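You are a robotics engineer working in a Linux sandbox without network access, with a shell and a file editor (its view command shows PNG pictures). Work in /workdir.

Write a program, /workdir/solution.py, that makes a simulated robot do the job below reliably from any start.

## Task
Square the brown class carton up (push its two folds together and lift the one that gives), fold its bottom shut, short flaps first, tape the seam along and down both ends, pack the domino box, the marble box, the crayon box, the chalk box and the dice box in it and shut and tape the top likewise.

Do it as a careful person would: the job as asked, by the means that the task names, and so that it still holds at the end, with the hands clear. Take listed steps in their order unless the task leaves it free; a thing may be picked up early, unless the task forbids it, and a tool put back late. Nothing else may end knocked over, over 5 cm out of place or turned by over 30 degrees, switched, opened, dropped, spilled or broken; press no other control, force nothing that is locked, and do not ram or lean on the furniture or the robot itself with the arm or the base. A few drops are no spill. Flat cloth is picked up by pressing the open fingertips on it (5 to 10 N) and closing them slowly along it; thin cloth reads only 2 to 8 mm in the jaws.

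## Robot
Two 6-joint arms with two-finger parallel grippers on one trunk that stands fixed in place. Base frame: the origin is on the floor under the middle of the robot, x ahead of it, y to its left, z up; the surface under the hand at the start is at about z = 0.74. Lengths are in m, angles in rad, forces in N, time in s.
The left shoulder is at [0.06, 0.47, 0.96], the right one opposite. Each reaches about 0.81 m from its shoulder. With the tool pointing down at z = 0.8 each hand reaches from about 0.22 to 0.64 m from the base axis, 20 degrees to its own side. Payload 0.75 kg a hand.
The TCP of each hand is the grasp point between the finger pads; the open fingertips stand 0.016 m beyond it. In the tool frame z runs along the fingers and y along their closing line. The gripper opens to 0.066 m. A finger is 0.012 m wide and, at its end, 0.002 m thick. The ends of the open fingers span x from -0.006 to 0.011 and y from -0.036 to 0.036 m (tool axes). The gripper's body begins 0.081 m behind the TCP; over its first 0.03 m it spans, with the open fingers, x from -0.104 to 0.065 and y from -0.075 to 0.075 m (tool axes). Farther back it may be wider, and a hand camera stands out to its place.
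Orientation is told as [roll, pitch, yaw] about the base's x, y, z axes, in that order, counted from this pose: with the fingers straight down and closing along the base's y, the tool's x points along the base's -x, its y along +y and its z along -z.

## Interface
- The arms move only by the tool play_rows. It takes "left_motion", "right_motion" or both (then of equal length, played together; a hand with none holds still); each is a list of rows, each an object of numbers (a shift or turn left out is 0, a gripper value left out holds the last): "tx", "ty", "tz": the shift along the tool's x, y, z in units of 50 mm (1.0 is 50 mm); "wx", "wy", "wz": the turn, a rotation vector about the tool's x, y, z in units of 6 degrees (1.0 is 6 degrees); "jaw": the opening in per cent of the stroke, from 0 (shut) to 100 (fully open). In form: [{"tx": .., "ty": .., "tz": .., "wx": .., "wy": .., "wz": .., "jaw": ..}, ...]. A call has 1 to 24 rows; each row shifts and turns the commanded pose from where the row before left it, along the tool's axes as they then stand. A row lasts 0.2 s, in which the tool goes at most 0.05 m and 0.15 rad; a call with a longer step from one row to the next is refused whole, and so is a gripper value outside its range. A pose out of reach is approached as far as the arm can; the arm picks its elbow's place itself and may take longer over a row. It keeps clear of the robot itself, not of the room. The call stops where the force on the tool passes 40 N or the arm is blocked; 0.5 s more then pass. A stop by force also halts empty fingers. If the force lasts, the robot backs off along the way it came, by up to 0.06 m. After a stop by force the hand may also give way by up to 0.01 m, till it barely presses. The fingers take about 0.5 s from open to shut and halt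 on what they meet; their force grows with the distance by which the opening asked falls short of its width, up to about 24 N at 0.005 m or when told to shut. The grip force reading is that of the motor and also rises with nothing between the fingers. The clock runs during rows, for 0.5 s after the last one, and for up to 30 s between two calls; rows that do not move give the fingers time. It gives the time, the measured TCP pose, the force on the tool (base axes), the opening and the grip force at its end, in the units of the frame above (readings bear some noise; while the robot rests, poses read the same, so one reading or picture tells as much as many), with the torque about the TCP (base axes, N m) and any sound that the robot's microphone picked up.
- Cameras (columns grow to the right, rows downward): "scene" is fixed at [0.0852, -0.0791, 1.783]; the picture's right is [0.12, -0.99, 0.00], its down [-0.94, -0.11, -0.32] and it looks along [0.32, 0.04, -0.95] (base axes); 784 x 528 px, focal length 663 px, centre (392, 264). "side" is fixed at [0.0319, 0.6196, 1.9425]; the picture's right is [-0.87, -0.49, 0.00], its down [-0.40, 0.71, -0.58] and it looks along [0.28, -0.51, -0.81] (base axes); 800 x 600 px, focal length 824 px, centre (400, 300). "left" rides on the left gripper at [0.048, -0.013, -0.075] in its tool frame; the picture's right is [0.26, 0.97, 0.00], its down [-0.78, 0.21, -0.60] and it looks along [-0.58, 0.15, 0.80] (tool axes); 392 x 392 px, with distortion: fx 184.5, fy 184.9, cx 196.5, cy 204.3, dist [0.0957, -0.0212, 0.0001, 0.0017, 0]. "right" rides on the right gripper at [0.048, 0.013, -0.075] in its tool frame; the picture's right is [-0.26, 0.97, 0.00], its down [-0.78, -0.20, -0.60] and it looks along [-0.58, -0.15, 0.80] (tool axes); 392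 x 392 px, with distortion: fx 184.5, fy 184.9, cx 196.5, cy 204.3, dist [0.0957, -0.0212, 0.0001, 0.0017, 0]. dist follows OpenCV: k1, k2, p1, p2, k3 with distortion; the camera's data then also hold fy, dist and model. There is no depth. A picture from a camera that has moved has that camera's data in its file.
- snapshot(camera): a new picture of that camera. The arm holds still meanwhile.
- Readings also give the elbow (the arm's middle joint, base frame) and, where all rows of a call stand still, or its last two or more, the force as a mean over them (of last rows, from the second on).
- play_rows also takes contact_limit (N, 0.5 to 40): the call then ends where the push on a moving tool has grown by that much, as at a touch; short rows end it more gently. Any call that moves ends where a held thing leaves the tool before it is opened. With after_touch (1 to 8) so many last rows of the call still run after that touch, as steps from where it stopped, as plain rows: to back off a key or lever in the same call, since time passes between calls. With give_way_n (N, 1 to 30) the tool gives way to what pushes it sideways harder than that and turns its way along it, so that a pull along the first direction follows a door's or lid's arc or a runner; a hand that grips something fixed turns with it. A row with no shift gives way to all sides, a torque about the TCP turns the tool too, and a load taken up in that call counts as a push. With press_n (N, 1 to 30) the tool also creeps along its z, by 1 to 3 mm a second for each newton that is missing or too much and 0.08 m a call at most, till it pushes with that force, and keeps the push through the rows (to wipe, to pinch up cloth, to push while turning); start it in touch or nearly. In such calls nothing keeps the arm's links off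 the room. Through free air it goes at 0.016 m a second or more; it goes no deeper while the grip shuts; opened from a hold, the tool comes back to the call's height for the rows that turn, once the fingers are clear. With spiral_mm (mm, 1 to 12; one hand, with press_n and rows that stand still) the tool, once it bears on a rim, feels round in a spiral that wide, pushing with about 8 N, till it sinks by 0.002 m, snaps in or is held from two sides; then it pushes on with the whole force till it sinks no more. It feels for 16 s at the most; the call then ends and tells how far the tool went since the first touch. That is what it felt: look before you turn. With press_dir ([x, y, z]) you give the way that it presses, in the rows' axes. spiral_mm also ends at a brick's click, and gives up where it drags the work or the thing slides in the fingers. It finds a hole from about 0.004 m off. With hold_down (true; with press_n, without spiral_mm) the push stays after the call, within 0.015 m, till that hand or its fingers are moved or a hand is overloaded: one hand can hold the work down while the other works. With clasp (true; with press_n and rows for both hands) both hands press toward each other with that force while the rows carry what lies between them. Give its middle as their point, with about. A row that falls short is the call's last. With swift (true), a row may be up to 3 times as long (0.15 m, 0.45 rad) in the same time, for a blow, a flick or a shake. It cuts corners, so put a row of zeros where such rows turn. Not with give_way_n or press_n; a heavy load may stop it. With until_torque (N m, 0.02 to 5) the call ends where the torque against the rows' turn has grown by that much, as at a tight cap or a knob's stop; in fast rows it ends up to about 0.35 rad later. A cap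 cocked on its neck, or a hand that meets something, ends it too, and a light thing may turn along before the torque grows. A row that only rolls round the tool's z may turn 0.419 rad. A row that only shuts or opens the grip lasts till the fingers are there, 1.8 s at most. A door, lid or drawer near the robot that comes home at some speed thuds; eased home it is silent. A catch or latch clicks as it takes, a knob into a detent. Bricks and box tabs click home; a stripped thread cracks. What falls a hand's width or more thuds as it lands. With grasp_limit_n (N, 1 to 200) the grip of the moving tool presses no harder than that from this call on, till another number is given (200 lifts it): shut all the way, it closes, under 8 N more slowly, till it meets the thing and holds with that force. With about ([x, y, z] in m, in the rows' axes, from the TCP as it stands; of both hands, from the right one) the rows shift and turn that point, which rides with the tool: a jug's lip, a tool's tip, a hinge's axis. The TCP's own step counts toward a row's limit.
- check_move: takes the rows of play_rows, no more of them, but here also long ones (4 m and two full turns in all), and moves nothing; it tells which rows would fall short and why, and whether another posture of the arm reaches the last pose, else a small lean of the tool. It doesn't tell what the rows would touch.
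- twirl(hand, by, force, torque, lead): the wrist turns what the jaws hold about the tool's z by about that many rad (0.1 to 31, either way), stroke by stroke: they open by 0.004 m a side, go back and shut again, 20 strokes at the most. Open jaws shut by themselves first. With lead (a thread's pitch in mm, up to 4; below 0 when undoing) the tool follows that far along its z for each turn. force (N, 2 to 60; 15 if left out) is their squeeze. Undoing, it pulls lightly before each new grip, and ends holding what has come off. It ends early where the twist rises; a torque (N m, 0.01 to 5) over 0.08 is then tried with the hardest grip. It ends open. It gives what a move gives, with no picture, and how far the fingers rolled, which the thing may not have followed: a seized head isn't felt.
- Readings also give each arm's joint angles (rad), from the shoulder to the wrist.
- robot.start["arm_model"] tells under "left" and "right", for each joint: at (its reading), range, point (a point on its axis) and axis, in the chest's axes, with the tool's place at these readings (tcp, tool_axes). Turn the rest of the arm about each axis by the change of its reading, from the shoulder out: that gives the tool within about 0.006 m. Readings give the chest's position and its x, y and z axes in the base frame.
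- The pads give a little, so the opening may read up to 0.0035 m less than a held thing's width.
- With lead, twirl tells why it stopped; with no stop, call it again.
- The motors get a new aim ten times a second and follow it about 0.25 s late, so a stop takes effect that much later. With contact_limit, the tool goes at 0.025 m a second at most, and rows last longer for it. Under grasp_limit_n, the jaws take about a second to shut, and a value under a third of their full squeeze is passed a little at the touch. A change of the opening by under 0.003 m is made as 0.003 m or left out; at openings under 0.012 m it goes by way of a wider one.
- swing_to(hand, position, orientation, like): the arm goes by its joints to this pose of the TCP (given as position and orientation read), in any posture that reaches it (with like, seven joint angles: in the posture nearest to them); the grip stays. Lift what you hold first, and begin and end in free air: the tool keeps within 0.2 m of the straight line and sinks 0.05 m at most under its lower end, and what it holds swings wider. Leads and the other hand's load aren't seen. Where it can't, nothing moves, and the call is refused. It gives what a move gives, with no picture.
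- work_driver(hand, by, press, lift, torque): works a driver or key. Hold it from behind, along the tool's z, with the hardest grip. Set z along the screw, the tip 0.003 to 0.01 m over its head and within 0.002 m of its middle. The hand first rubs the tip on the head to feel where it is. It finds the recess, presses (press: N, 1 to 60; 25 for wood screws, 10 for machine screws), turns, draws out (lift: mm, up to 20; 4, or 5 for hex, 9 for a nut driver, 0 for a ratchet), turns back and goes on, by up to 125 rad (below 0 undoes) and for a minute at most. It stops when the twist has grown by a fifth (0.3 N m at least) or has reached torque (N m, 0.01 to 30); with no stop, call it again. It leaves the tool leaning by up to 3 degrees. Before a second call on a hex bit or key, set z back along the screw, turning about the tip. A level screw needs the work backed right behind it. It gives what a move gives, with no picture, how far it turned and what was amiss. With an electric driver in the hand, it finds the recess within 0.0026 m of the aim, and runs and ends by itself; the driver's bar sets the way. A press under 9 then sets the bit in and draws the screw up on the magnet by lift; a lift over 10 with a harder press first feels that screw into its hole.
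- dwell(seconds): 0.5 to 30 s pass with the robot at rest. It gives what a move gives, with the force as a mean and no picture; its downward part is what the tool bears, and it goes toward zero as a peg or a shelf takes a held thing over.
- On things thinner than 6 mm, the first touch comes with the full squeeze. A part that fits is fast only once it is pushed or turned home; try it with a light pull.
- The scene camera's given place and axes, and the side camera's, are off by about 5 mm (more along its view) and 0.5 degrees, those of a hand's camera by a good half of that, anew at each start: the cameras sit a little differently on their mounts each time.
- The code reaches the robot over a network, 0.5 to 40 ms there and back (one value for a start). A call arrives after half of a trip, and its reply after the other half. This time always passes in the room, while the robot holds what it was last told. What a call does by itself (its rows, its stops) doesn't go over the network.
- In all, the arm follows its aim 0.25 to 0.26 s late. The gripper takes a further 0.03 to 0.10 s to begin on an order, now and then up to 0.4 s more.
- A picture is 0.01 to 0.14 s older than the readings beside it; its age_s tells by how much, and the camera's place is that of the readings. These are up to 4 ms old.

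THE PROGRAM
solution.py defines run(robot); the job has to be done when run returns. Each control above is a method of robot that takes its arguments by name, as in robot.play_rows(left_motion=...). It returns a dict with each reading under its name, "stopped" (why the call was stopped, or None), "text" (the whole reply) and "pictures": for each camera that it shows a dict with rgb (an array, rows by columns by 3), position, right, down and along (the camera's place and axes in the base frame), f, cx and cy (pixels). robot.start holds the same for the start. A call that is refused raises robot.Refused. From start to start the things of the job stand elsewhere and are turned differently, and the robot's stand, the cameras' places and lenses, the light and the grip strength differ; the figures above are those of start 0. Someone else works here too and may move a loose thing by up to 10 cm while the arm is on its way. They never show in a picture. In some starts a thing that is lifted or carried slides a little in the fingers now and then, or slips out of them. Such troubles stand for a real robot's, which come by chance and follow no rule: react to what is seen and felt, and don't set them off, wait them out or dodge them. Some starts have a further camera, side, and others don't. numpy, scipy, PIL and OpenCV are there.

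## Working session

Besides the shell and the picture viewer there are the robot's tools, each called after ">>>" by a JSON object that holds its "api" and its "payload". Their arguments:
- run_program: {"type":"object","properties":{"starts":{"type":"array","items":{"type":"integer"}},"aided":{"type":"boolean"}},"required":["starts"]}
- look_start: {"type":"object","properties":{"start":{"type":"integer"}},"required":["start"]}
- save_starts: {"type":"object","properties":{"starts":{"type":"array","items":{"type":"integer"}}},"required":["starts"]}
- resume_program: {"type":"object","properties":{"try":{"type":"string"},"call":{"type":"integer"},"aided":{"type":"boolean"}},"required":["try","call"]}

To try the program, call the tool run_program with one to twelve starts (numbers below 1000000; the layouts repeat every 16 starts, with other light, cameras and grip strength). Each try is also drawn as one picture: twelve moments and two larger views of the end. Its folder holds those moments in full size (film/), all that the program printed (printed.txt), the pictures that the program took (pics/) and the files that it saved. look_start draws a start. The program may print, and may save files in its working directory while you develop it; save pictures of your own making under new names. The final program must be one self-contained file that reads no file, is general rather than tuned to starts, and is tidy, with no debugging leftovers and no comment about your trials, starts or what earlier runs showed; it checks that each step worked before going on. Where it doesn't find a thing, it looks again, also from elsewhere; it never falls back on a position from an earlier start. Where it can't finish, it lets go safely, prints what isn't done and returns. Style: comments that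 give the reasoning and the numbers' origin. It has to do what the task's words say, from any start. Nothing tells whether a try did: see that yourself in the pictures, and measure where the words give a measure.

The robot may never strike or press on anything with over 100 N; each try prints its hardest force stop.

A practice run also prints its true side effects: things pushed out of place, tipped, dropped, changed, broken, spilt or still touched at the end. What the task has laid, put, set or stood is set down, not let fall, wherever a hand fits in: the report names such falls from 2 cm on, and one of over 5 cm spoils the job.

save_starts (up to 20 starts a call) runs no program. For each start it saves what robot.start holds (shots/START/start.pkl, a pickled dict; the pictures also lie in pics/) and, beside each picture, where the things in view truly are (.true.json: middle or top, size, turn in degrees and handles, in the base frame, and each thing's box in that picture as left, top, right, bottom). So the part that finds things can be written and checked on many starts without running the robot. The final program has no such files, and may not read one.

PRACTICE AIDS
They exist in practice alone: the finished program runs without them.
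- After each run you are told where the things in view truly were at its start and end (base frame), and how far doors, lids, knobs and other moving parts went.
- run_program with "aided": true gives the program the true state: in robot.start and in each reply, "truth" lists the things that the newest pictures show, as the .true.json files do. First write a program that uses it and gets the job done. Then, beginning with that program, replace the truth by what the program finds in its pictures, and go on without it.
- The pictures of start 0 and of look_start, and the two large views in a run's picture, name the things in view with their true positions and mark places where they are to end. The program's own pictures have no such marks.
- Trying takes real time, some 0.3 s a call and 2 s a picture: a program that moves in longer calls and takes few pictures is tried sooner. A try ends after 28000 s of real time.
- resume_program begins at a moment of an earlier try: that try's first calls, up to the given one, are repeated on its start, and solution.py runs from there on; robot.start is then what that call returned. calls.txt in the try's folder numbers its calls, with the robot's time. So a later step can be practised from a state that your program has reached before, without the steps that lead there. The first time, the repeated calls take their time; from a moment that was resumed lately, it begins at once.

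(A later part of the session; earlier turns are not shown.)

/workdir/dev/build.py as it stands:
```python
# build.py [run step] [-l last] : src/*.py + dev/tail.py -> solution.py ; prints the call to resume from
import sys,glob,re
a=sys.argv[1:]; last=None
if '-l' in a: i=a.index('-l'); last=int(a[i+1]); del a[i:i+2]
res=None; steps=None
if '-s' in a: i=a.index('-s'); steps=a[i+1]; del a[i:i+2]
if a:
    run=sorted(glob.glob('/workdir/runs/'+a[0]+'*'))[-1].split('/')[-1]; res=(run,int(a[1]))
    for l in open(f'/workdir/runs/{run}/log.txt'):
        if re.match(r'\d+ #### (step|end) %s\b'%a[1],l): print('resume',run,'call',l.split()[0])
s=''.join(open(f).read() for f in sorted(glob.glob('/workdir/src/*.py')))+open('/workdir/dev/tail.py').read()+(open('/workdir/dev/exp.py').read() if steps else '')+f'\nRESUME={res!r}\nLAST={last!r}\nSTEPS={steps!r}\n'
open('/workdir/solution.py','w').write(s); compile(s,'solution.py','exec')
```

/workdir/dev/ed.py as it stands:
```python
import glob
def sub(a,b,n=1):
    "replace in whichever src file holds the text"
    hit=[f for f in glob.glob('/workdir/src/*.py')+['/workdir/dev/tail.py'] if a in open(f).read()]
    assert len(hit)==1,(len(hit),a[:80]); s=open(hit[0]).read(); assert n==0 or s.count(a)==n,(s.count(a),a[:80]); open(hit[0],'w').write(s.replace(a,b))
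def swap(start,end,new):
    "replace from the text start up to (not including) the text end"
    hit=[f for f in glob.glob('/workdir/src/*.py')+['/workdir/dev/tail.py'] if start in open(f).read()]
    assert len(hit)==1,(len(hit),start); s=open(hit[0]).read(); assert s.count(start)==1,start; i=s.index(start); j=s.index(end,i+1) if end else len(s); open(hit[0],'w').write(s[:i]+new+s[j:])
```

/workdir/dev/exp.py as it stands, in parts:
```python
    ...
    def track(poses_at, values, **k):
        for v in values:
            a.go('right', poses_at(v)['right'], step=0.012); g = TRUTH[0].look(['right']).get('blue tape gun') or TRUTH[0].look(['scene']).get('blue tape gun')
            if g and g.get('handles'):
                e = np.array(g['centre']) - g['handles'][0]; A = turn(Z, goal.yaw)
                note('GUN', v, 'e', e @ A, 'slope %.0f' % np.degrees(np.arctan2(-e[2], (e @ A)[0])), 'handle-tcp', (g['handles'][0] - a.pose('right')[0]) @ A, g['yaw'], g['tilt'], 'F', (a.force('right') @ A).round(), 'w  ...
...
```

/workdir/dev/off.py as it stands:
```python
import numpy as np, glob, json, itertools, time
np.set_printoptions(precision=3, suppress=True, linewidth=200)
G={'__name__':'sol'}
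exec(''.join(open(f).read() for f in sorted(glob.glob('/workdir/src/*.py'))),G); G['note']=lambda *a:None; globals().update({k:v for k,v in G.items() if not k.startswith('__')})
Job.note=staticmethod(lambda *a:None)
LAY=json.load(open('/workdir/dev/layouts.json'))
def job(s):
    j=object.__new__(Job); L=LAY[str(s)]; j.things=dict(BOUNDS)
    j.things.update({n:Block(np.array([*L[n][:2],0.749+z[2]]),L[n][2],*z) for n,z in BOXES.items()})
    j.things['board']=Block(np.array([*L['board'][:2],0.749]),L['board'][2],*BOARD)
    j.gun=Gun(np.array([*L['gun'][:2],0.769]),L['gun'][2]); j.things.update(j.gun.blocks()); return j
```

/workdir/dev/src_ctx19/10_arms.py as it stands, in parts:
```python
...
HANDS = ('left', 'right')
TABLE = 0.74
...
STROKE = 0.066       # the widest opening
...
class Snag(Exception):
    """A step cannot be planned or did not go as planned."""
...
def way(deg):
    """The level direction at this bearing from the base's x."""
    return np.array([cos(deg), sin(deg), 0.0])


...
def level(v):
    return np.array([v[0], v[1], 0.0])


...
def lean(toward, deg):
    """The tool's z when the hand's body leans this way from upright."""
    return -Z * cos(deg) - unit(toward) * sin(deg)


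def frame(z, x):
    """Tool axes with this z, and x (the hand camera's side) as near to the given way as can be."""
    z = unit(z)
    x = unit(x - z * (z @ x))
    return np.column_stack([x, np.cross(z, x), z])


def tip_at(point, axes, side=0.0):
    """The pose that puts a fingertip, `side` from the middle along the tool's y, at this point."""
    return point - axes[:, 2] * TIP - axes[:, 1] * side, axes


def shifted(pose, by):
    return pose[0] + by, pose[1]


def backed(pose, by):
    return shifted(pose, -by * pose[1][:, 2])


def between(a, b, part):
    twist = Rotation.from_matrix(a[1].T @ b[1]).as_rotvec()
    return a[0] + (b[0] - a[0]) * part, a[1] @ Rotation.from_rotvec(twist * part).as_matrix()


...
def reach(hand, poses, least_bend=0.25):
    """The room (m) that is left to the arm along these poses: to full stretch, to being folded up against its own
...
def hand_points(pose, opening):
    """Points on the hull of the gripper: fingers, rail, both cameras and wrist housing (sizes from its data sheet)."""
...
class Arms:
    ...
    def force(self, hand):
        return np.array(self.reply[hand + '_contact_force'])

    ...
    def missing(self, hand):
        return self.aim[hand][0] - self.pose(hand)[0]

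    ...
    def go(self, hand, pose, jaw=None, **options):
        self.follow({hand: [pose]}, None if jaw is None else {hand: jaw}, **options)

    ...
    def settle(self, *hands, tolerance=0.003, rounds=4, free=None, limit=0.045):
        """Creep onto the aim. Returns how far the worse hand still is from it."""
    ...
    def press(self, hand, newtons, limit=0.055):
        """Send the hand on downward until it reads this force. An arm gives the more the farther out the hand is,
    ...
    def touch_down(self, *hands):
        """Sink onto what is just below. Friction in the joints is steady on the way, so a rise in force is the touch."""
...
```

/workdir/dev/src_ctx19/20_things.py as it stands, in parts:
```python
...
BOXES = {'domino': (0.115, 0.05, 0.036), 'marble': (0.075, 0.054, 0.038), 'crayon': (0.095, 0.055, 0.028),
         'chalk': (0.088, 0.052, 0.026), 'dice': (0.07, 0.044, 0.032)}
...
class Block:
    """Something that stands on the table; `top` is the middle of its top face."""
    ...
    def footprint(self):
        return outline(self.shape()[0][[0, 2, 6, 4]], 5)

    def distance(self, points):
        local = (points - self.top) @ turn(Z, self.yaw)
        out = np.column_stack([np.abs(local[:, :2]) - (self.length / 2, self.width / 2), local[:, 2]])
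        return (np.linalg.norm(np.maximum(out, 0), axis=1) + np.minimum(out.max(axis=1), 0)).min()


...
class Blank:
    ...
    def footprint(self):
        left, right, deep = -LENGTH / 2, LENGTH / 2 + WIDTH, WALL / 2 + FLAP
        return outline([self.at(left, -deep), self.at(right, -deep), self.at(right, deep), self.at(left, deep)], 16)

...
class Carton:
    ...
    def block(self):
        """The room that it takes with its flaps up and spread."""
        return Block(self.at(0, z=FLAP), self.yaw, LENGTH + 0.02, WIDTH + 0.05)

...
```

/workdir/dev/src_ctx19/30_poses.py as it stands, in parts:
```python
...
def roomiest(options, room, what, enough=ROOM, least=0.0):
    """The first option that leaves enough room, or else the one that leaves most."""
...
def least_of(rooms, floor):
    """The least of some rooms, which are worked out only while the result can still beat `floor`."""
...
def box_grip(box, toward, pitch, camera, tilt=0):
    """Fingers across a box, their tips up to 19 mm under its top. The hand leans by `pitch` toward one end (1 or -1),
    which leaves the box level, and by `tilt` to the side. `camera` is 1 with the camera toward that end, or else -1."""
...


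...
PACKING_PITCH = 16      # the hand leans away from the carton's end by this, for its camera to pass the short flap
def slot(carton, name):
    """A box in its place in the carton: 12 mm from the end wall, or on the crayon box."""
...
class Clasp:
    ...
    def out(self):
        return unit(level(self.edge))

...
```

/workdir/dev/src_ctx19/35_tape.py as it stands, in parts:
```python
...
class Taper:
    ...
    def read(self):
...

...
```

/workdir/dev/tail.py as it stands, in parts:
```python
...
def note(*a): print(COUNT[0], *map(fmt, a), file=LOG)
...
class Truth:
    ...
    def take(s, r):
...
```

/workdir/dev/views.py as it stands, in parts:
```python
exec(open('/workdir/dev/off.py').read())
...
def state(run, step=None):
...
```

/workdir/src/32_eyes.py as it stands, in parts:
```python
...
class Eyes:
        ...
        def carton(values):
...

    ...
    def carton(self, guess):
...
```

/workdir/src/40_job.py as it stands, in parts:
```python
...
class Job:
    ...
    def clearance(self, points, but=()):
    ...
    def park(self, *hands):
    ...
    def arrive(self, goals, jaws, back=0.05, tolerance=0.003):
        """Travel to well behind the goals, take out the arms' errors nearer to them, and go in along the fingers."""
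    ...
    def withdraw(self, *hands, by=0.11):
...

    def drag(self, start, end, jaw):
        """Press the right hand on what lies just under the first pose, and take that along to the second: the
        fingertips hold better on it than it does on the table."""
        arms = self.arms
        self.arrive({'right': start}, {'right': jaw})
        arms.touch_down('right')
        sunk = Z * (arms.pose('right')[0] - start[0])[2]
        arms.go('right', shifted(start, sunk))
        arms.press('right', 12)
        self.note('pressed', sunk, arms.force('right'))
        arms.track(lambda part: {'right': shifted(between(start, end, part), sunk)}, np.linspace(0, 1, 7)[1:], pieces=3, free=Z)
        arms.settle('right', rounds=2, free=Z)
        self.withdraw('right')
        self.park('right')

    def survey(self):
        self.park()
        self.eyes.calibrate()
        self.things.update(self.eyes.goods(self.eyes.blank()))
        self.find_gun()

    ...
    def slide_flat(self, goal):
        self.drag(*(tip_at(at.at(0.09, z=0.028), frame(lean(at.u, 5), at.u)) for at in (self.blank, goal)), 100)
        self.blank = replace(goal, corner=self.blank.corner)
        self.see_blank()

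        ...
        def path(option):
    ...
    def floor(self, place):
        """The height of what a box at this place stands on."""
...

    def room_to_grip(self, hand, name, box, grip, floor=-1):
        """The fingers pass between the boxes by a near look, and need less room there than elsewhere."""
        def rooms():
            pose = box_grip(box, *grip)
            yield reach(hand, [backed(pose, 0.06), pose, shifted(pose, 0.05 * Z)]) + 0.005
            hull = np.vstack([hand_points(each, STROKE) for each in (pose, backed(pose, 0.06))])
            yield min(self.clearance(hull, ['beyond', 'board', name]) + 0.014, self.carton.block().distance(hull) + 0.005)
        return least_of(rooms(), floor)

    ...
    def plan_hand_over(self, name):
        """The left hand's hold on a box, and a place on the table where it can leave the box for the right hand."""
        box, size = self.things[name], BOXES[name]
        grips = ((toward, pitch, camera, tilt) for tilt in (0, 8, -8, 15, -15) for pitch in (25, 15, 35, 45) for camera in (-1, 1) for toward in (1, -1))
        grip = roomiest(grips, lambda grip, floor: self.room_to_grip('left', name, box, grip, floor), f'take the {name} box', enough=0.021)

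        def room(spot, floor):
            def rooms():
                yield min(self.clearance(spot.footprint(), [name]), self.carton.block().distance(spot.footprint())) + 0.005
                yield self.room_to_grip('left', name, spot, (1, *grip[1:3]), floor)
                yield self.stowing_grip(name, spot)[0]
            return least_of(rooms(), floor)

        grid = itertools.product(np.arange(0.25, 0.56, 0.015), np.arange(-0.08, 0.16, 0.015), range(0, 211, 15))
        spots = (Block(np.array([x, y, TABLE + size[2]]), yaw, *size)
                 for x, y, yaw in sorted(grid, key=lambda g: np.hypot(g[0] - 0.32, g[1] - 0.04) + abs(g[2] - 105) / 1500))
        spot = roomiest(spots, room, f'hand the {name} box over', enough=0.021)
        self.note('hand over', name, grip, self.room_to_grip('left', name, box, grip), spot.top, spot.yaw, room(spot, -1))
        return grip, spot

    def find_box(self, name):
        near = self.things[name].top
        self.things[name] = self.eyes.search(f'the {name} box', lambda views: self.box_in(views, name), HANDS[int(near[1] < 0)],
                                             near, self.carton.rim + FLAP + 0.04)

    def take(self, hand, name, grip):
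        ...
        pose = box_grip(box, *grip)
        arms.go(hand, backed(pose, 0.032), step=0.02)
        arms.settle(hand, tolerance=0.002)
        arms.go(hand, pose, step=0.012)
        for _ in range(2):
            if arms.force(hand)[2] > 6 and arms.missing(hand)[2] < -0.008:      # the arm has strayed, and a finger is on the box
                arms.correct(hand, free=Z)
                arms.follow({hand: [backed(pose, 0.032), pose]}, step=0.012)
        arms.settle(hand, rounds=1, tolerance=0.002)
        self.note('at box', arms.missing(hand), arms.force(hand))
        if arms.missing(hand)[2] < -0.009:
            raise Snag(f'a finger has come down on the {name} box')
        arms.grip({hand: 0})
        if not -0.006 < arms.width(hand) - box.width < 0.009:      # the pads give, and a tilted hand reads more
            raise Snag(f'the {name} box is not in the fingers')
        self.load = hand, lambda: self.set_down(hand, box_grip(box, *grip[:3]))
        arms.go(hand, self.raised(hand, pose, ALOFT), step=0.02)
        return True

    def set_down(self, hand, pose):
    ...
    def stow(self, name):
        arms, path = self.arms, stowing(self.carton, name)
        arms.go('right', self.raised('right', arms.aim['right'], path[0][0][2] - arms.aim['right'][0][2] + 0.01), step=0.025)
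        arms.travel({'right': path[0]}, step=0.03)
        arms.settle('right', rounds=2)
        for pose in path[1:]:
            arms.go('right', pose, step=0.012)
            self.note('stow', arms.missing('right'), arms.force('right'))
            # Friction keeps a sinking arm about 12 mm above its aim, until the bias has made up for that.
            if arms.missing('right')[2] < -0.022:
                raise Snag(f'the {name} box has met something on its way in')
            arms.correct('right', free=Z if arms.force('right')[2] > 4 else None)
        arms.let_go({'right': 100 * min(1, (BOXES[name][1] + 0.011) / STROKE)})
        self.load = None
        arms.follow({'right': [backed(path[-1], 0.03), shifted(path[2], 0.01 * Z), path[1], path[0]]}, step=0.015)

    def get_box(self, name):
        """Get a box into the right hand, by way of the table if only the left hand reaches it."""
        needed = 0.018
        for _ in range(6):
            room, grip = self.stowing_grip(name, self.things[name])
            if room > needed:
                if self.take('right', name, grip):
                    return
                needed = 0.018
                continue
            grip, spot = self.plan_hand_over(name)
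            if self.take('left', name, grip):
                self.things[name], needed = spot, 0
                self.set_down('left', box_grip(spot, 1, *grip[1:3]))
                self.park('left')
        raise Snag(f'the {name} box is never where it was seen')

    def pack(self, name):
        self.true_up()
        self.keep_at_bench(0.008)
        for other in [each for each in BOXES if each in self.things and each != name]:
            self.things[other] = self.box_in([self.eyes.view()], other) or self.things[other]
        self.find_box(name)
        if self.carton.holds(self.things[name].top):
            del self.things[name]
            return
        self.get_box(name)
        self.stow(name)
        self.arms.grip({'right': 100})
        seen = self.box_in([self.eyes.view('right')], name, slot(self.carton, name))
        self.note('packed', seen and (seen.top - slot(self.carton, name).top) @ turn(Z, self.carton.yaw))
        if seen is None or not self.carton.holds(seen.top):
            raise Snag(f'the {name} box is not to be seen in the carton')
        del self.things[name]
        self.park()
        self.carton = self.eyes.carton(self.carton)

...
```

```bash
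cd /workdir; cp -r src dev/src_ctx20; grep -n "self.drag(" src/*.py; cat > /tmp/e.py <<'EOF'
exec(open('/workdir/dev/ed.py').read())
swap("    def drag(self, start, end, jaw):", "    def survey(self):", '''    def drag(self, hand, start, end, jaw):
        """Press the hand on what lies just under the first pose, and take that along to the second: the
        fingertips hold better on it than it does on the table."""
        arms = self.arms
        self.arrive({hand: start}, {hand: jaw})
        arms.touch_down(hand)
        sunk = Z * (arms.pose(hand)[0] - start[0])[2]
        arms.go(hand, shifted(start, sunk))
        arms.press(hand, 12)
        self.note('pressed', sunk, arms.force(hand))
        arms.track(lambda part: {hand: shifted(between(start, end, part), sunk)}, np.linspace(0, 1, 7)[1:], pieces=3, free=Z)
        arms.settle(hand, rounds=2, free=Z)
        self.withdraw(hand)
        self.park(hand)

''')
sub("self.drag(*", "self.drag('right', *", 0)
swap("    def room_to_grip(self, hand, name, box, grip, floor=-1):", "    def find_box(self, name):", '''    def room_at_box(self, hand, name, pose, floor=-1):
        """The fingers pass between the boxes by a near look, and need less room there than elsewhere."""
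        def rooms():
            yield reach(hand, [backed(pose, 0.06), pose, shifted(pose, 0.05 * Z)]) - 0.003
            hull = np.vstack([hand_points(each, STROKE) for each in (pose, backed(pose, 0.06))])
            yield min(self.clearance(hull, ['beyond', 'board', name]) + 0.014, self.carton.block().distance(hull) + 0.005)
        return least_of(rooms(), floor)

    def room_for_box(self, box, but):
        return min(self.clearance(box.footprint(), but), self.carton.block().distance(box.footprint())) + 0.005

    def stowing_grip(self, name, box):
        """The room that the right hand has for its better hold on a box that is to be stowed, and that hold."""
        return max((self.room_at_box('right', name, box_grip(box, *grip)), grip) for grip in ((1, PACKING_PITCH, -1), (-1, PACKING_PITCH, -1)))

    def fetching_grip(self, name, box):
        """The same for the left hand, which only moves a box on the table and is free in its hold."""
        def room(grip, floor=-1):
            return self.room_at_box('left', name, box_grip(box, *grip), floor)

        grips = ((toward, pitch, camera, tilt) for tilt in (0, 8, -8, 15, -15) for pitch in (25, 15, 35, 45) for camera in (-1, 1) for toward in (1, -1))
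        grip = roomiest(grips, room, f'take the {name} box', enough=0.019, least=-1)
        return room(grip), grip

    def plan_hand_over(self, name, grip):
        """A place on the table where the left hand, with this hold, can leave a box for the right hand."""
        size = BOXES[name]

        def room(spot, floor):
            def rooms():
                yield np.linalg.norm(level(spot.top - self.things[name].top))      # it is of no use where it lies
                yield self.room_for_box(spot, [name])
                yield self.room_at_box('left', name, box_grip(spot, 1, *grip[1:3]), floor)
                yield self.stowing_grip(name, spot)[0]
            return least_of(rooms(), floor)

        grid = itertools.product(np.arange(0.25, 0.56, 0.01), np.arange(-0.08, 0.16, 0.01), range(0, 211, 10))
        spots = (Block(np.array([x, y, TABLE + size[2]]), yaw, *size)
                 for x, y, yaw in sorted(grid, key=lambda g: np.hypot(g[0] - 0.31, g[1] - 0.08) + abs(g[2] - 70) / 1500))
        spot = roomiest(spots, room, f'hand the {name} box over', enough=0.019)
        self.note('hand over', name, grip, spot.top, spot.yaw, room(spot, -1))
        return spot

    def draw_out(self, name):
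        """Drag a box that lies too close to something to where it can be taken. The fingertips bear on its top,
        one behind the other along it, and the hand leans to the side to which it goes."""
        box = self.things[name]

        def stroke(side, out, along, pitch, camera):
            across = side * way(box.yaw + 90)
            start = tip_at(box.top + 0.016 * Z, frame(lean(across, pitch), camera * across))
            return start, shifted(start, out * across + along * way(box.yaw))

        def room(option, floor):
            def rooms():
                start, end = stroke(*option[1:])
                goal = replace(box, top=box.top + end[0] - start[0])
                yield self.room_for_box(goal, [name] + ['board'] * (self.floor(box.top) > TABLE)) + 0.005
                yield from (self.room_at_box(option[0], name, pose, floor) for pose in (start, end))
                yield max(self.stowing_grip(name, goal)[0], self.fetching_grip(name, goal)[0])
            return least_of(rooms(), floor)

        options = ((hand, side, out, along, pitch, camera) for along in (0, 0.03, -0.03, 0.06, -0.06) for out in (0.03, 0.045, 0.06, 0.015)
                   for pitch in (10, 25) for hand, side, camera in itertools.product(HANDS, (1, -1), (1, -1)))
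        hand, *option = roomiest(options, room, f'take the {name} box', enough=0.019)
        self.note('draw out', hand, option, room((hand, *option), -1))
        self.drag(hand, *stroke(*option), 55)
        self.find_box(name)

''')
sub("""        arms.settle(hand, rounds=1, tolerance=0.002)
        self.note('at box'""","""        arms.settle(hand, rounds=1, tolerance=0.002)
        arms.settle(hand, rounds=2, tolerance=0.009)
        self.note('at box'""")
swap("""        for pose in path[1:]:
            arms.go('right', pose, step=0.012)""", """                raise Snag(f'the {name} box has met""", """        # Friction keeps a sinking arm about 12 mm above its aim, until the bias has made up for that. At the
        # end the box may rest on the edge of another one, as long as the flaps shut over it.
        spare = self.carton.rim - 0.014 - slot(self.carton, name).top[2]
        for pose, above in zip(path[1:], (0.022, 0.022, 0.022, spare)):
            arms.go('right', pose, step=0.012)
            self.note('stow', arms.missing('right'), arms.force('right'))
            if arms.missing('right')[2] < -above:
""")
swap("    def get_box(self, name):", "    def pack(self, name):", '''    def get_box(self, name):
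        """Get a box into the right hand, by way of the table if only the left hand reaches it."""
        needed = 0.014
        for _ in range(7):
            room, grip = self.stowing_grip(name, self.things[name])
            left_room, left_grip = self.fetching_grip(name, self.things[name])
            if max(room, left_room) <= 0:
                self.draw_out(name)
            elif room > min(needed, left_room):
                if self.take('right', name, grip):
                    return
                needed = 0.014
            else:
                spot = self.plan_hand_over(name, left_grip)
                if self.take('left', name, left_grip):
                    self.things[name], needed = spot, 0
                    self.set_down('left', box_grip(spot, 1, *left_grip[1:3]))
                    self.park('left')
        raise Snag(f'the {name} box is never where it was seen')

''')
EOF
python3 /tmp/e.py && grep -n "drag(" src/*.py; grep -n "room_to_grip" src/*.py dev/tail.py dev/exp.py; python3 dev/build.py; ls runs | tail -22 | tr '\n' ' '
```

```text
src/40_job.py:122:        self.drag(*(tip_at(at.at(0.09, z=0.028), frame(lean(at.u, 5), at.u)) for at in (self.blank, goal)), 100)
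src/40_job.py:645:            return self.drag(*self.plan_topple_gun(gun, goal), 30)
src/40_job.py:648:            return self.drag(*self.plan_drag_gun(gun, goal), 50)
src/40_job.py:68:    def drag(self, hand, start, end, jaw):
src/40_job.py:122:        self.drag('right', *(tip_at(at.at(0.09, z=0.028), frame(lean(at.u, 5), at.u)) for at in (self.blank, goal)), 100)
src/40_job.py:645:            return self.drag('right', *self.plan_topple_gun(gun, goal), 30)
src/40_job.py:648:            return self.drag('right', *self.plan_drag_gun(gun, goal), 50)
src/40_job.py:902:        self.drag(hand, *stroke(*option), 55)
122_start15 123_start39 123_start40 123_start41 123_start42 123_start43 123_start44 123_start45 123_start46 124_start43 125_start43 126_start43 127_start47 127_start48 127_start49 127_start50 127_start51 127_start52 127_start53 127_start54 127_start59 127_start62 
```

```bash
cd /workdir; cat > /tmp/e.py <<'EOF'
exec(open('/workdir/dev/ed.py').read())
sub("needed = 0.014","needed = 0.018",2)
sub("enough=0.019","enough=0.021",3)
EOF
python3 /tmp/e.py; python3 dev/build.py; cat > dev/gb.py <<'EOF'
exec(open('/workdir/dev/views.py').read())
import sys,time
for d in sorted(sum((glob.glob('/workdir/runs/'+g) for g in sys.argv[1:]),[])):
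    run=d.split('/')[-1]; out=[]
    for step,name in enumerate(BOXES,8):
        if not os.path.exists(f'{d}/state/{step}.pkl'): continue
        st=state(run,step); j=object.__new__(Job); vars(j).update({k:v[1] for k,v in st['job'].items()}); j.note=lambda *a:None
        if name not in j.things: continue
        b=j.things[name]; r,g=j.stowing_grip(name,b); l,lg=j.fetching_grip(name,b); s=f'{name[:2]} R{r*1e3:.0f} L{l*1e3:.0f}'
        if max(r,l)>0 and r<=min(0.018,l):
            t=time.time()
            try:
                sp=j.plan_hand_over(name,lg); s+=f' ({sp.top[0]:.2f},{sp.top[1]:.2f},{sp.yaw}) {j.stowing_grip(name,sp)[0]*1e3:.0f} {time.time()-t:.0f}s'
            except Snag as e: s+=' SNAG'
        out.append(s)
    print(run[4:],' | '.join(out))
EOF
python3 dev/gb.py '123_*' '127_*'
```

```text
start39 do R-148 L43 (0.31,0.10,50) 24 0s | ma R-275 L35 (0.32,0.10,40) 21 1s | cr R-306 L24 (0.32,0.10,40) 21 0s | ch R-168 L39 (0.32,0.10,40) 21 0s | di R-284 L84 (0.32,0.10,40) 21 0s
start40 do R-202 L42 (0.29,0.12,80) 21 1s | ma R-284 L36 (0.29,0.12,80) 20 11s | cr R-125 L31 (0.29,0.12,80) 20 9s | ch R-109 L45 (0.29,0.12,80) 19 9s | di R-198 L65 (0.29,0.12,80) 19 9s
start41 do R-222 L43 (0.27,0.10,90) 12 10s | ma R-213 L31 (0.28,0.10,80) 16 11s | cr R-57 L28 (0.28,0.08,60) 11 10s | ch R-158 L39 (0.28,0.10,80) 14 9s | di R-142 L27 (0.28,0.11,80) 17 9s
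start42 do R-70 L22 (0.29,0.11,80) 23 0s | ma R-45 L21 (0.29,0.12,80) 21 0s | cr R-190 L22 (0.29,0.12,80) 22 0s | ch R-169 L39 (0.29,0.12,80) 21 0s | di R-104 L26 (0.29,0.12,80) 22 0s
start43 
start44 do R-80 L28 (0.27,0.10,90) 13 10s | ma R-29 L24 (0.27,0.11,90) 13 10s | cr R-111 L27 (0.27,0.11,90) 13 9s | ch R-152 L39 (0.27,0.11,90) 13 9s | di R-39 L60 (0.28,0.12,90) 13 10s
start45 do R-152 L43 (0.31,0.09,50) 21 0s | ma R-278 L31 (0.32,0.10,40) 21 1s | cr R-324 L33 (0.32,0.10,40) 21 1s | ch R-189 L39 (0.32,0.10,40) 21 1s | di R-296 L121 (0.32,0.10,40) 21 1s
start46 
start47 do R-300 L43 (0.31,0.09,50) 23 0s | ma R-297 L33 (0.32,0.10,40) 21 1s | cr R-144 L22 (0.32,0.10,40) 21 1s | ch R-203 L39 (0.32,0.10,40) 21 1s | di R-222 L31 (0.32,0.10,40) 21 1s
start48 do R-159 L43 (0.29,0.12,80) 21 1s | ma R-82 L31 (0.29,0.12,80) 20 13s | cr R-241 L29 (0.29,0.12,80) 21 12s | ch R-247 L39 (0.29,0.12,80) 20 10s | di R-157 L49 (0.29,0.12,80) 20 11s
start49 do R-182 L18 (0.31,0.10,50) 24 0s | ma R-140 L33 (0.32,0.10,40) 21 1s | cr R-312 L32 (0.32,0.10,40) 21 1s | ch R-278 L11 (0.32,0.10,40) 21 1s | di R-222 L43 (0.32,0.10,40) 21 0s
start50 do R-24 L43 (0.29,0.11,80) 25 0s | ma R-122 L30 (0.31,0.11,50) 21 12s | cr R-209 L31 (0.29,0.12,80) 19 10s | ch R-83 L39 (0.29,0.12,80) 19 9s | di R-160 L103 (0.31,0.11,50) 22 0s
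start51 do R-336 L30 (0.31,0.09,50) 22 0s | ma R-393 L35 (0.32,0.10,40) 21 1s | cr R-221 L30 (0.32,0.10,40) 21 1s | ch R-233 L33 (0.31,0.11,50) 22 1s
start52 do R-308 L44 (0.31,0.09,50) 21 0s | ma R-282 L31 (0.31,0.10,50) 24 0s | cr R-121 L29 (0.31,0.10,50) 24 0s | ch R-217 L39 (0.31,0.10,50) 24 0s | di R-208 L71 (0.31,0.10,50) 24 0s
start53 do R-74 L38 (0.29,0.12,80) 19 13s | ma R-205 L33 (0.31,0.10,50) 22 0s
start54 do R-280 L43 (0.31,0.09,50) 24 0s | ma R-342 L34 (0.32,0.10,40) 21 1s | cr R-174 L29 (0.32,0.10,40) 21 1s | ch R-181 L63 (0.32,0.10,40) 21 1s | di R-254 L29 (0.32,0.10,40) 21 0s
start59 do R-151 L27 (0.31,0.10,50) 24 0s | ma R-94 L18 (0.32,0.10,40) 21 1s | cr R-235 L36 (0.32,0.10,40) 21 1s | ch R-237 L39 (0.32,0.10,40) 21 0s | di R-155 L39 (0.32,0.10,40) 21 0s
start62 do R-116 L43 (0.28,0.12,90) 22 11s | ma R-213 L35 (0.27,0.12,90) 13 12s | cr R-71 L30 (0.28,0.13,90) 14 10s | ch R-27 L27 (0.28,0.13,90) 14 10s
```

```bash
cd /workdir; python3 dev/build.py 127_start62 11 -l 12; grep -n "SNAG\|####" runs/127_start62/log.txt | tail -14 | cut -c1-170; cat dev/tail.py | head -80
```

```text
resume 127_start62 call 1043
1030:687 SNAG tape the other half of the bottom stopped in row 5 (right hand): the held thing left the tool; the commanded pose is now the measured one put_gun_back:2095 
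1181:795 #### step 7 turn the carton over t=1330
1305:843 #### step 8 pack the domino box t=1412
1397:903 #### step 9 pack the marble box t=1517
1417:914 SNAG pack the marble box stopped in row 5 (left hand): the held thing left the tool; the commanded pose is now the measured one take:2320 < get_box:2361 < pack:2
1444:932 SNAG pack the marble box stopped in row 6 (left hand): the held thing left the tool; the commanded pose is now the measured one take:2320 < get_box:2361 < pack:2
1518:993 #### step 10 pack the crayon box t=1680
1577:1043 #### step 11 pack the chalk box t=1776
1599:1056 SNAG pack the chalk box stopped in row 8 (left hand): the held thing left the tool; the commanded pose is now the measured one take:2320 < get_box:2361 < pack:2
1639:1090 SNAG pack the chalk box there is no room to take the chalk box roomiest:620 < plan_hand_over:2264 < get_box:2360 < pack:2376
1648:1093 SNAG pack the chalk box there is no room to take the chalk box roomiest:620 < plan_hand_over:2264 < get_box:2360 < pack:2376
1657:1096 SNAG pack the chalk box there is no room to take the chalk box roomiest:620 < plan_hand_over:2264 < get_box:2360 < pack:2376
1666:1099 SNAG pack the chalk box there is no room to take the chalk box roomiest:620 < plan_hand_over:2264 < get_box:2360 < pack:2376
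1675:1102 SNAG pack the chalk box there is no room to take the chalk box roomiest:620 < plan_hand_over:2264 < get_box:2360 < pack:2376


# ================================================================ development only
import os, pickle, time, traceback
np.set_printoptions(precision=3, suppress=True, linewidth=200)
LOG = open('log.txt', 'w', buffering=1)
COUNT = [0]; RAW = open('raw.pkl', 'wb')
def fmt(a):
    if isinstance(a, (float, np.floating)): return '%.3f' % a
    if isinstance(a, Carton): return 'C(%.3f,%.3f y%.1f c%.0f %s)' % (*a.middle[:2], a.yaw, a.corner, ' '.join('%s%.0f' % (k[0].upper(), v) for k, v in a.flaps.items()))
    if isinstance(a, Clasp): return 'K(%s p%d g%d c%d)' % (a.out[:2].round(), a.pitch, a.give, a.camera)
    if isinstance(a, dict): return fmt(tuple(a.values()))
    if isinstance(a, Blank): return 'B(%.3f,%.3f y%.1f c%.0f)' % (*a.middle[:2], a.yaw, a.corner)
    if isinstance(a, tuple): return '(' + ' '.join(map(fmt, a)) + ')'
    return str(a)
def note(*a): print(COUNT[0], *map(fmt, a), file=LOG)
_call = Arms.call
def call(self, name, **k):
    try: reply = _call(self, name, **k)
    finally: COUNT[0] += 1
    if name == 'snapshot':
        LASTSHOT[0] = reply; os.makedirs('shots', exist_ok=True); p = reply['pictures'][k['camera']]
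        cv2.imwrite('shots/%04d_%s.jpg' % (COUNT[0], k['camera']), p['rgb'][..., ::-1], [cv2.IMWRITE_JPEG_QUALITY, 97])
        pickle.dump(dict(picture={a: b for a, b in p.items() if a != 'rgb'}, truth=reply.get('truth'), joints={h: self.joints(h) for h in HANDS}, offsets=self.offsets), open('shots/%04d.pkl' % COUNT[0], 'wb'))
    for l in reply['text'].split('\n'):
        if not l.startswith(('left_', 'right_', 'chest', 'time_s', 'taken', 'left joints allow', 'right joints allow', 'stops so far')) and l: note('  !!', l[:200])
    return reply
Arms.call = call
_follow = Arms.follow
def follow(self, paths, *a, **k):
    try: _follow(self, paths, *a, **k)
    finally:
        pickle.dump(dict(call=COUNT[0], sent=dict(self.sent), offsets=self.offsets, reply={k: v for k, v in self.reply.items() if k.startswith(('left_', 'right_'))}), RAW); RAW.flush()
        for h in paths:
            p = self.pose(h); note('    ~', h[0], 't=%.1f' % self.reply['time_s'], 'at', p[0], 'miss', ((paths[h][-1][0] - p[0]) * 1000).round().astype(int), 'rot', Rotation.from_matrix(paths[h][-1][1] @ p[1].T).as_rotvec(degrees=True).round().astype(int),
                 'bias', (self.bias[h][0] * 1000).round().astype(int), 'F', self.force(h).round().astype(int), 'w %.4f' % self.width(h), 'q', self.joints(h).round(1))
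Arms.follow = follow
Job.note = staticmethod(note)

class Truth:
    "what the truth lists of the newest pictures say"
    def __init__(s, arms): s.arms = arms; s.all = {}; s.take(arms.reply)
    def take(s, r):
        new = {t['name'].replace('brown class carton ', ''): t for t in r.get('truth') or []}; s.all.update(new); return new
    def look(s, cams=('scene', 'side', 'right', 'left'), tag=None):
        T = {}; pics = {}
        for c in cams:
            if c != cams[0] and len(cams) > 1 and (tag in ('blank', 'goods') or sum('flap' in k for k in T) >= 5 and any('wall' in k for k in T)): break
            try: r = s.arms.call('snapshot', camera=c)
            except Snag: continue
            T.update(s.take(r)); pics[c] = r['pictures'][c]
        if False:
            os.makedirs('looks', exist_ok=True)
            pickle.dump(dict(truth=T, pictures={k: {a: b for a, b in p.items() if a != 'rgb'} for k, p in pics.items()}, call=COUNT[0], tag=tag,
                             poses={h: s.arms.pose(h) for h in HANDS}, widths={h: s.arms.width(h) for h in HANDS}), open('looks/%d.pkl' % COUNT[0], 'wb'))
        return T
    @staticmethod
    def walls(T):
        "centre of each wall and the carton's own axes u (left->right wall) and a (to the top flaps)"
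        W = {}; u = a = d = None
        for w in ('front', 'back', 'left', 'right'):
            for e, sg in (('bottom', 1), ('top', -1)):
                t = T.get(f'{w} {e} flap')
                if t:
                    ax = np.array(t['axis'])
                    if w == 'front': u = -sg * ax
                    if w == 'back': u = sg * ax
                    if w == 'left': d = sg * ax
                    if w == 'right': d = -sg * ax
            t = T.get(w + ' wall')
            if t: a = -np.array(t['axis'])
        if a is None and u is not None and d is not None: a = unit(np.cross(d, u))
        if a is None: return None
        for w in ('front', 'back', 'left', 'right'):
            for e, sg in (('bottom', 1), ('top', -1)):
                t = T.get(f'{w} {e} flap')
                if t: W[w] = np.array(t['pivot']) + sg * a * (0.0505 if w in ('front', 'back') else 0.047)
            t = T.get(w + ' wall')
            if t: W[w] = np.array(t['centre'])
        th = [t['now'] if w != 'back' else 180 - t['now'] for w in ('left', 'right', 'back') for t in [T.get(w + ' wall')] if t]
```

>>> {"api": "resume_program", "payload": {"try": "127_start62", "call": 1090, "aided": true}}

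```text
start 62: the program ran to its end; ended at 1858 s after 1 calls; force stops 0; side effects: none; picture: runs/128_start62/film.png
truly, at the start (base frame, m): brown class carton middle [0.386, -0.141, 0.742], turned -107.0 degrees; domino box middle [0.382, 0.201, 0.767], turned -174.0 degrees; brown class carton inside top [0.344, -0.128, 0.828], turned -107.0 degrees; marble box middle [0.513, 0.234, 0.768], turned 179.0 degrees; crayon box middle [0.52, 0.064, 0.763], turned -179.0 degrees; chalk box middle [0.388, 0.101, 0.762], turned -172.0 degrees; dice box middle [0.513, 0.15, 0.765], turned -175.0 degrees; goods board middle [0.448, 0.144, 0.744], turned 93.0 degrees; brown class carton left bottom flap middle [0.311, -0.081, 0.749], turned to 0.0 degrees (shut 90.0, open 0.0); brown class carton left wall middle [0.396, -0.107, 0.749], turned to 2.0 degrees (shut 90.0, open 0.0); brown class carton front bottom flap middle [0.296, -0.113, 0.742], turned to 0.0 degrees (shut 90.0, open 0.0); brown class carton left top flap middle [0.482, -0.134, 0.749], turned to 0.0 degrees (shut 90.0, open 0.0); brown class carton front top flap middle [0.476, -0.168, 0.742], turned to 0.0 degrees (shut 90.0, open 0.0); brown class carton back bottom flap middle [0.246, -0.275, 0.752], turned to 0.0 degrees (shut 90.0, open 0.0); brown class carton back wall middle [0.336, -0.303, 0.752], turned to 178.0 degrees (shut 90.0, open 0.0); brown class carton back top flap middle [0.426, -0.331, 0.752], turned to 0.0 degrees (shut 90.0, open 0.0)
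truly, at the end (base frame, m): brown class carton middle [0.305, -0.226, 0.792], turned 135.0 degrees; domino box middle [0.299, -0.162, 0.765], turned -46.0 degrees; brown class carton inside top [0.367, -0.164, 0.748], turned 135.0 degrees; marble box middle [0.344, -0.089, 0.766], turned 134.0 degrees; crayon box middle [0.432, -0.177, 0.761], turned -45.0 degrees; chalk box middle [0.227, 0.19, 0.753], turned -91.0 degrees; dice box middle [0.514, 0.15, 0.765], turned -175.0 degrees; blue tape gun middle [0.448, -0.559, 0.769], turned -21.0 degrees
truly, parts that move: brown class carton left bottom flap turns from 90 (shut) to 0 (open) degrees: 0 at the start, -1.8 to 127.7 on the way, 89.7 at the end; brown class carton left wall turns from 90 (shut) to 0 (open) degrees: 2 at the start, 2 to 135 on the way, 89.2 at the end; brown class carton front bottom flap turns from 90 (shut) to 0 (open) degrees: 0 at the start, -23.8 to 90.3 on the way, 90 at the end; brown class carton left top flap turns from 90 (shut) to 0 (open) degrees: 0 at the start, -1.1 to 0.1 on the way, -0.2 at the end; brown class carton front top flap turns from 90 (shut) to 0 (open) degrees: 0 at the start, -25 to 7.3 on the way, -9 at the end; brown class carton back bottom flap turns from 90 (shut) to 0 (open) degrees: 0 at the start, -31.5 to 90.3 on the way, 90 at the end; brown class carton back wall turns from 90 (shut) to 0 (open) degrees: 178 at the start, 45 to 178 on the way, 90.8 at the end; brown class carton back top flap turns from 90 (shut) to 0 (open) degrees: 0 at the start, -30.3 to 17.4 on the way, -11.6 at the end
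failed 11 TypeError("can't multiply sequence by non-int of type 'numpy.bool'")
```

```bash
cd /workdir; cat > /tmp/e.py <<'EOF'
exec(open('/workdir/dev/ed.py').read())
sub("self.room_for_box(goal, [name] + ['board'] * (self.floor(box.top) > TABLE)) + 0.005","self.room_for_box(goal, [name, 'board'] if self.floor(box.top) > TABLE else [name]) + 0.005")
EOF
python3 /tmp/e.py; python3 dev/build.py 127_start62 11 -l 12; cat > /tmp/t.py <<'EOF'
exec(open('/workdir/dev/views.py').read())
import time
st=state('127_start62',11); j=object.__new__(Job); vars(j).update({k:v[1] for k,v in st['job'].items()}); j.note=print
j.drag=lambda *a:None; j.find_box=lambda n:None
for p,yaw in ((0.229,0.191),90),((0.229,0.30),90),((0.229,0.05),90),((0.235,0.19),70),((0.25,0.19),0),((0.229,0.42),90):
    j.things['chalk']=Block(np.array([*p,TABLE+0.026]),yaw,*BOXES['chalk']); t=time.time()
    print(p,yaw,j.stowing_grip('chalk',j.things['chalk'])[0],j.fetching_grip('chalk',j.things['chalk']))
    try: j.draw_out('chalk')
    except Snag as e: print(e)
    print(time.time()-t)
EOF
python3 /tmp/t.py
```

```text
resume 127_start62 call 1043
(0.229, 0.191) 90 -0.02734654799922986 (np.float64(-0.0008064286017272059), (1, 15, -1, 15))
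draw out left [-1, 0.03, 0, 10, 1] 0.021215973825221376
0.1050868034362793
(0.229, 0.3) 90 -0.13264867687971704 (np.float64(-0.0008064286017272059), (1, 15, -1, 15))
draw out left [-1, 0.03, 0, 10, 1] 0.021215973825221376
0.10072875022888184
(0.229, 0.05) 90 -0.019000000000000003 (np.float64(-0.0008064286017272059), (1, 15, -1, 15))
draw out left [-1, 0.03, 0.03, 10, 1] 0.021215973825221487
0.31949591636657715
(0.235, 0.19) 70 -0.02612761500073457 (np.float64(0.0166102453319764), (1, 45, -1, 15))
draw out left [-1, 0.03, 0, 10, 1] 0.021123581152620433
0.0630795955657959
(0.25, 0.19) 0 -0.07524956970942742 (np.float64(0.049824948652479294), (1, 25, -1, 0))
draw out left [1, 0.03, 0, 10, 1] 0.008749999999999968
0.2232959270477295
(0.229, 0.42) 90 -0.24965820319742837 (np.float64(-0.0008064286017272059), (1, 15, -1, 15))
draw out left [-1, 0.03, 0, 10, -1] 0.021215973825221376
0.12816286087036133
```

```bash
cd /workdir; cat > /tmp/e.py <<'EOF'
exec(open('/workdir/dev/ed.py').read())
sub("if max(room, left_room) <= 0:","if max(room, left_room) < 0.008:")
EOF
python3 /tmp/e.py; python3 dev/build.py 127_start62 11 -l 12
```

```text
resume 127_start62 call 1043
```

>>> {"api": "resume_program", "payload": {"try": "127_start62", "call": 1090, "aided": true}}

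```text
start 62: the program ran to its end; ended at 1978 s after 67 calls; force stops 0; side effects: none; picture: runs/129_start62/film.png
truly, at the start (base frame, m): brown class carton middle [0.386, -0.141, 0.742], turned -107.0 degrees; domino box middle [0.382, 0.201, 0.767], turned -174.0 degrees; brown class carton inside top [0.344, -0.128, 0.828], turned -107.0 degrees; marble box middle [0.513, 0.234, 0.768], turned 179.0 degrees; crayon box middle [0.52, 0.064, 0.763], turned -179.0 degrees; chalk box middle [0.388, 0.101, 0.762], turned -172.0 degrees; dice box middle [0.513, 0.15, 0.765], turned -175.0 degrees; goods board middle [0.448, 0.144, 0.744], turned 93.0 degrees; brown class carton left bottom flap middle [0.311, -0.081, 0.749], turned to 0.0 degrees (shut 90.0, open 0.0); brown class carton left wall middle [0.396, -0.107, 0.749], turned to 2.0 degrees (shut 90.0, open 0.0); brown class carton front bottom flap middle [0.296, -0.113, 0.742], turned to 0.0 degrees (shut 90.0, open 0.0); brown class carton left top flap middle [0.482, -0.134, 0.749], turned to 0.0 degrees (shut 90.0, open 0.0); brown class carton front top flap middle [0.476, -0.168, 0.742], turned to 0.0 degrees (shut 90.0, open 0.0); brown class carton back bottom flap middle [0.246, -0.275, 0.752], turned to 0.0 degrees (shut 90.0, open 0.0); brown class carton back wall middle [0.336, -0.303, 0.752], turned to 178.0 degrees (shut 90.0, open 0.0); brown class carton back top flap middle [0.426, -0.331, 0.752], turned to 0.0 degrees (shut 90.0, open 0.0)
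truly, at the end (base frame, m): brown class carton middle [0.305, -0.226, 0.792], turned 135.0 degrees; domino box middle [0.299, -0.162, 0.765], turned -46.0 degrees; brown class carton inside top [0.367, -0.164, 0.748], turned 135.0 degrees; marble box middle [0.344, -0.089, 0.766], turned 134.0 degrees; crayon box middle [0.436, -0.174, 0.761], turned -45.0 degrees; chalk box middle [0.382, -0.236, 0.76], turned 134.0 degrees; dice box middle [0.514, 0.151, 0.765], turned -175.0 degrees; blue tape gun middle [0.448, -0.559, 0.769], turned -21.0 degrees
truly, parts that move: brown class carton left bottom flap turns from 90 (shut) to 0 (open) degrees: 0 at the start, 0 to 89.7 on the way, 89.7 at the end; brown class carton left wall turns from 90 (shut) to 0 (open) degrees: 2 at the start, 2 to 89.2 on the way, 89.2 at the end; brown class carton front bottom flap turns from 90 (shut) to 0 (open) degrees: 0 at the start, 0 to 90 on the way, 90 at the end; brown class carton left top flap turns from 90 (shut) to 0 (open) degrees: 0 at the start, -0.2 to 0 on the way, -0.2 at the end; brown class carton front top flap turns from 90 (shut) to 0 (open) degrees: 0 at the start, -9 to 0 on the way, -9 at the end; brown class carton back bottom flap turns from 90 (shut) to 0 (open) degrees: 0 at the start, 0 to 90 on the way, 90 at the end; brown class carton back wall turns from 90 (shut) to 0 (open) degrees: 178 at the start, 90.8 to 178 on the way, 90.8 at the end; brown class carton back top flap turns from 90 (shut) to 0 (open) degrees: 0 at the start, -11.6 to 0 on the way, -11.6 at the end
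```

```bash
cd /workdir; python3 dev/build.py; tail -4 solution.py; df -h /workdir | tail -1
```

```text
RESUME=None
LAST=None
STEPS=None
/dev/vda        252G  6.7G   75G   9% /
```

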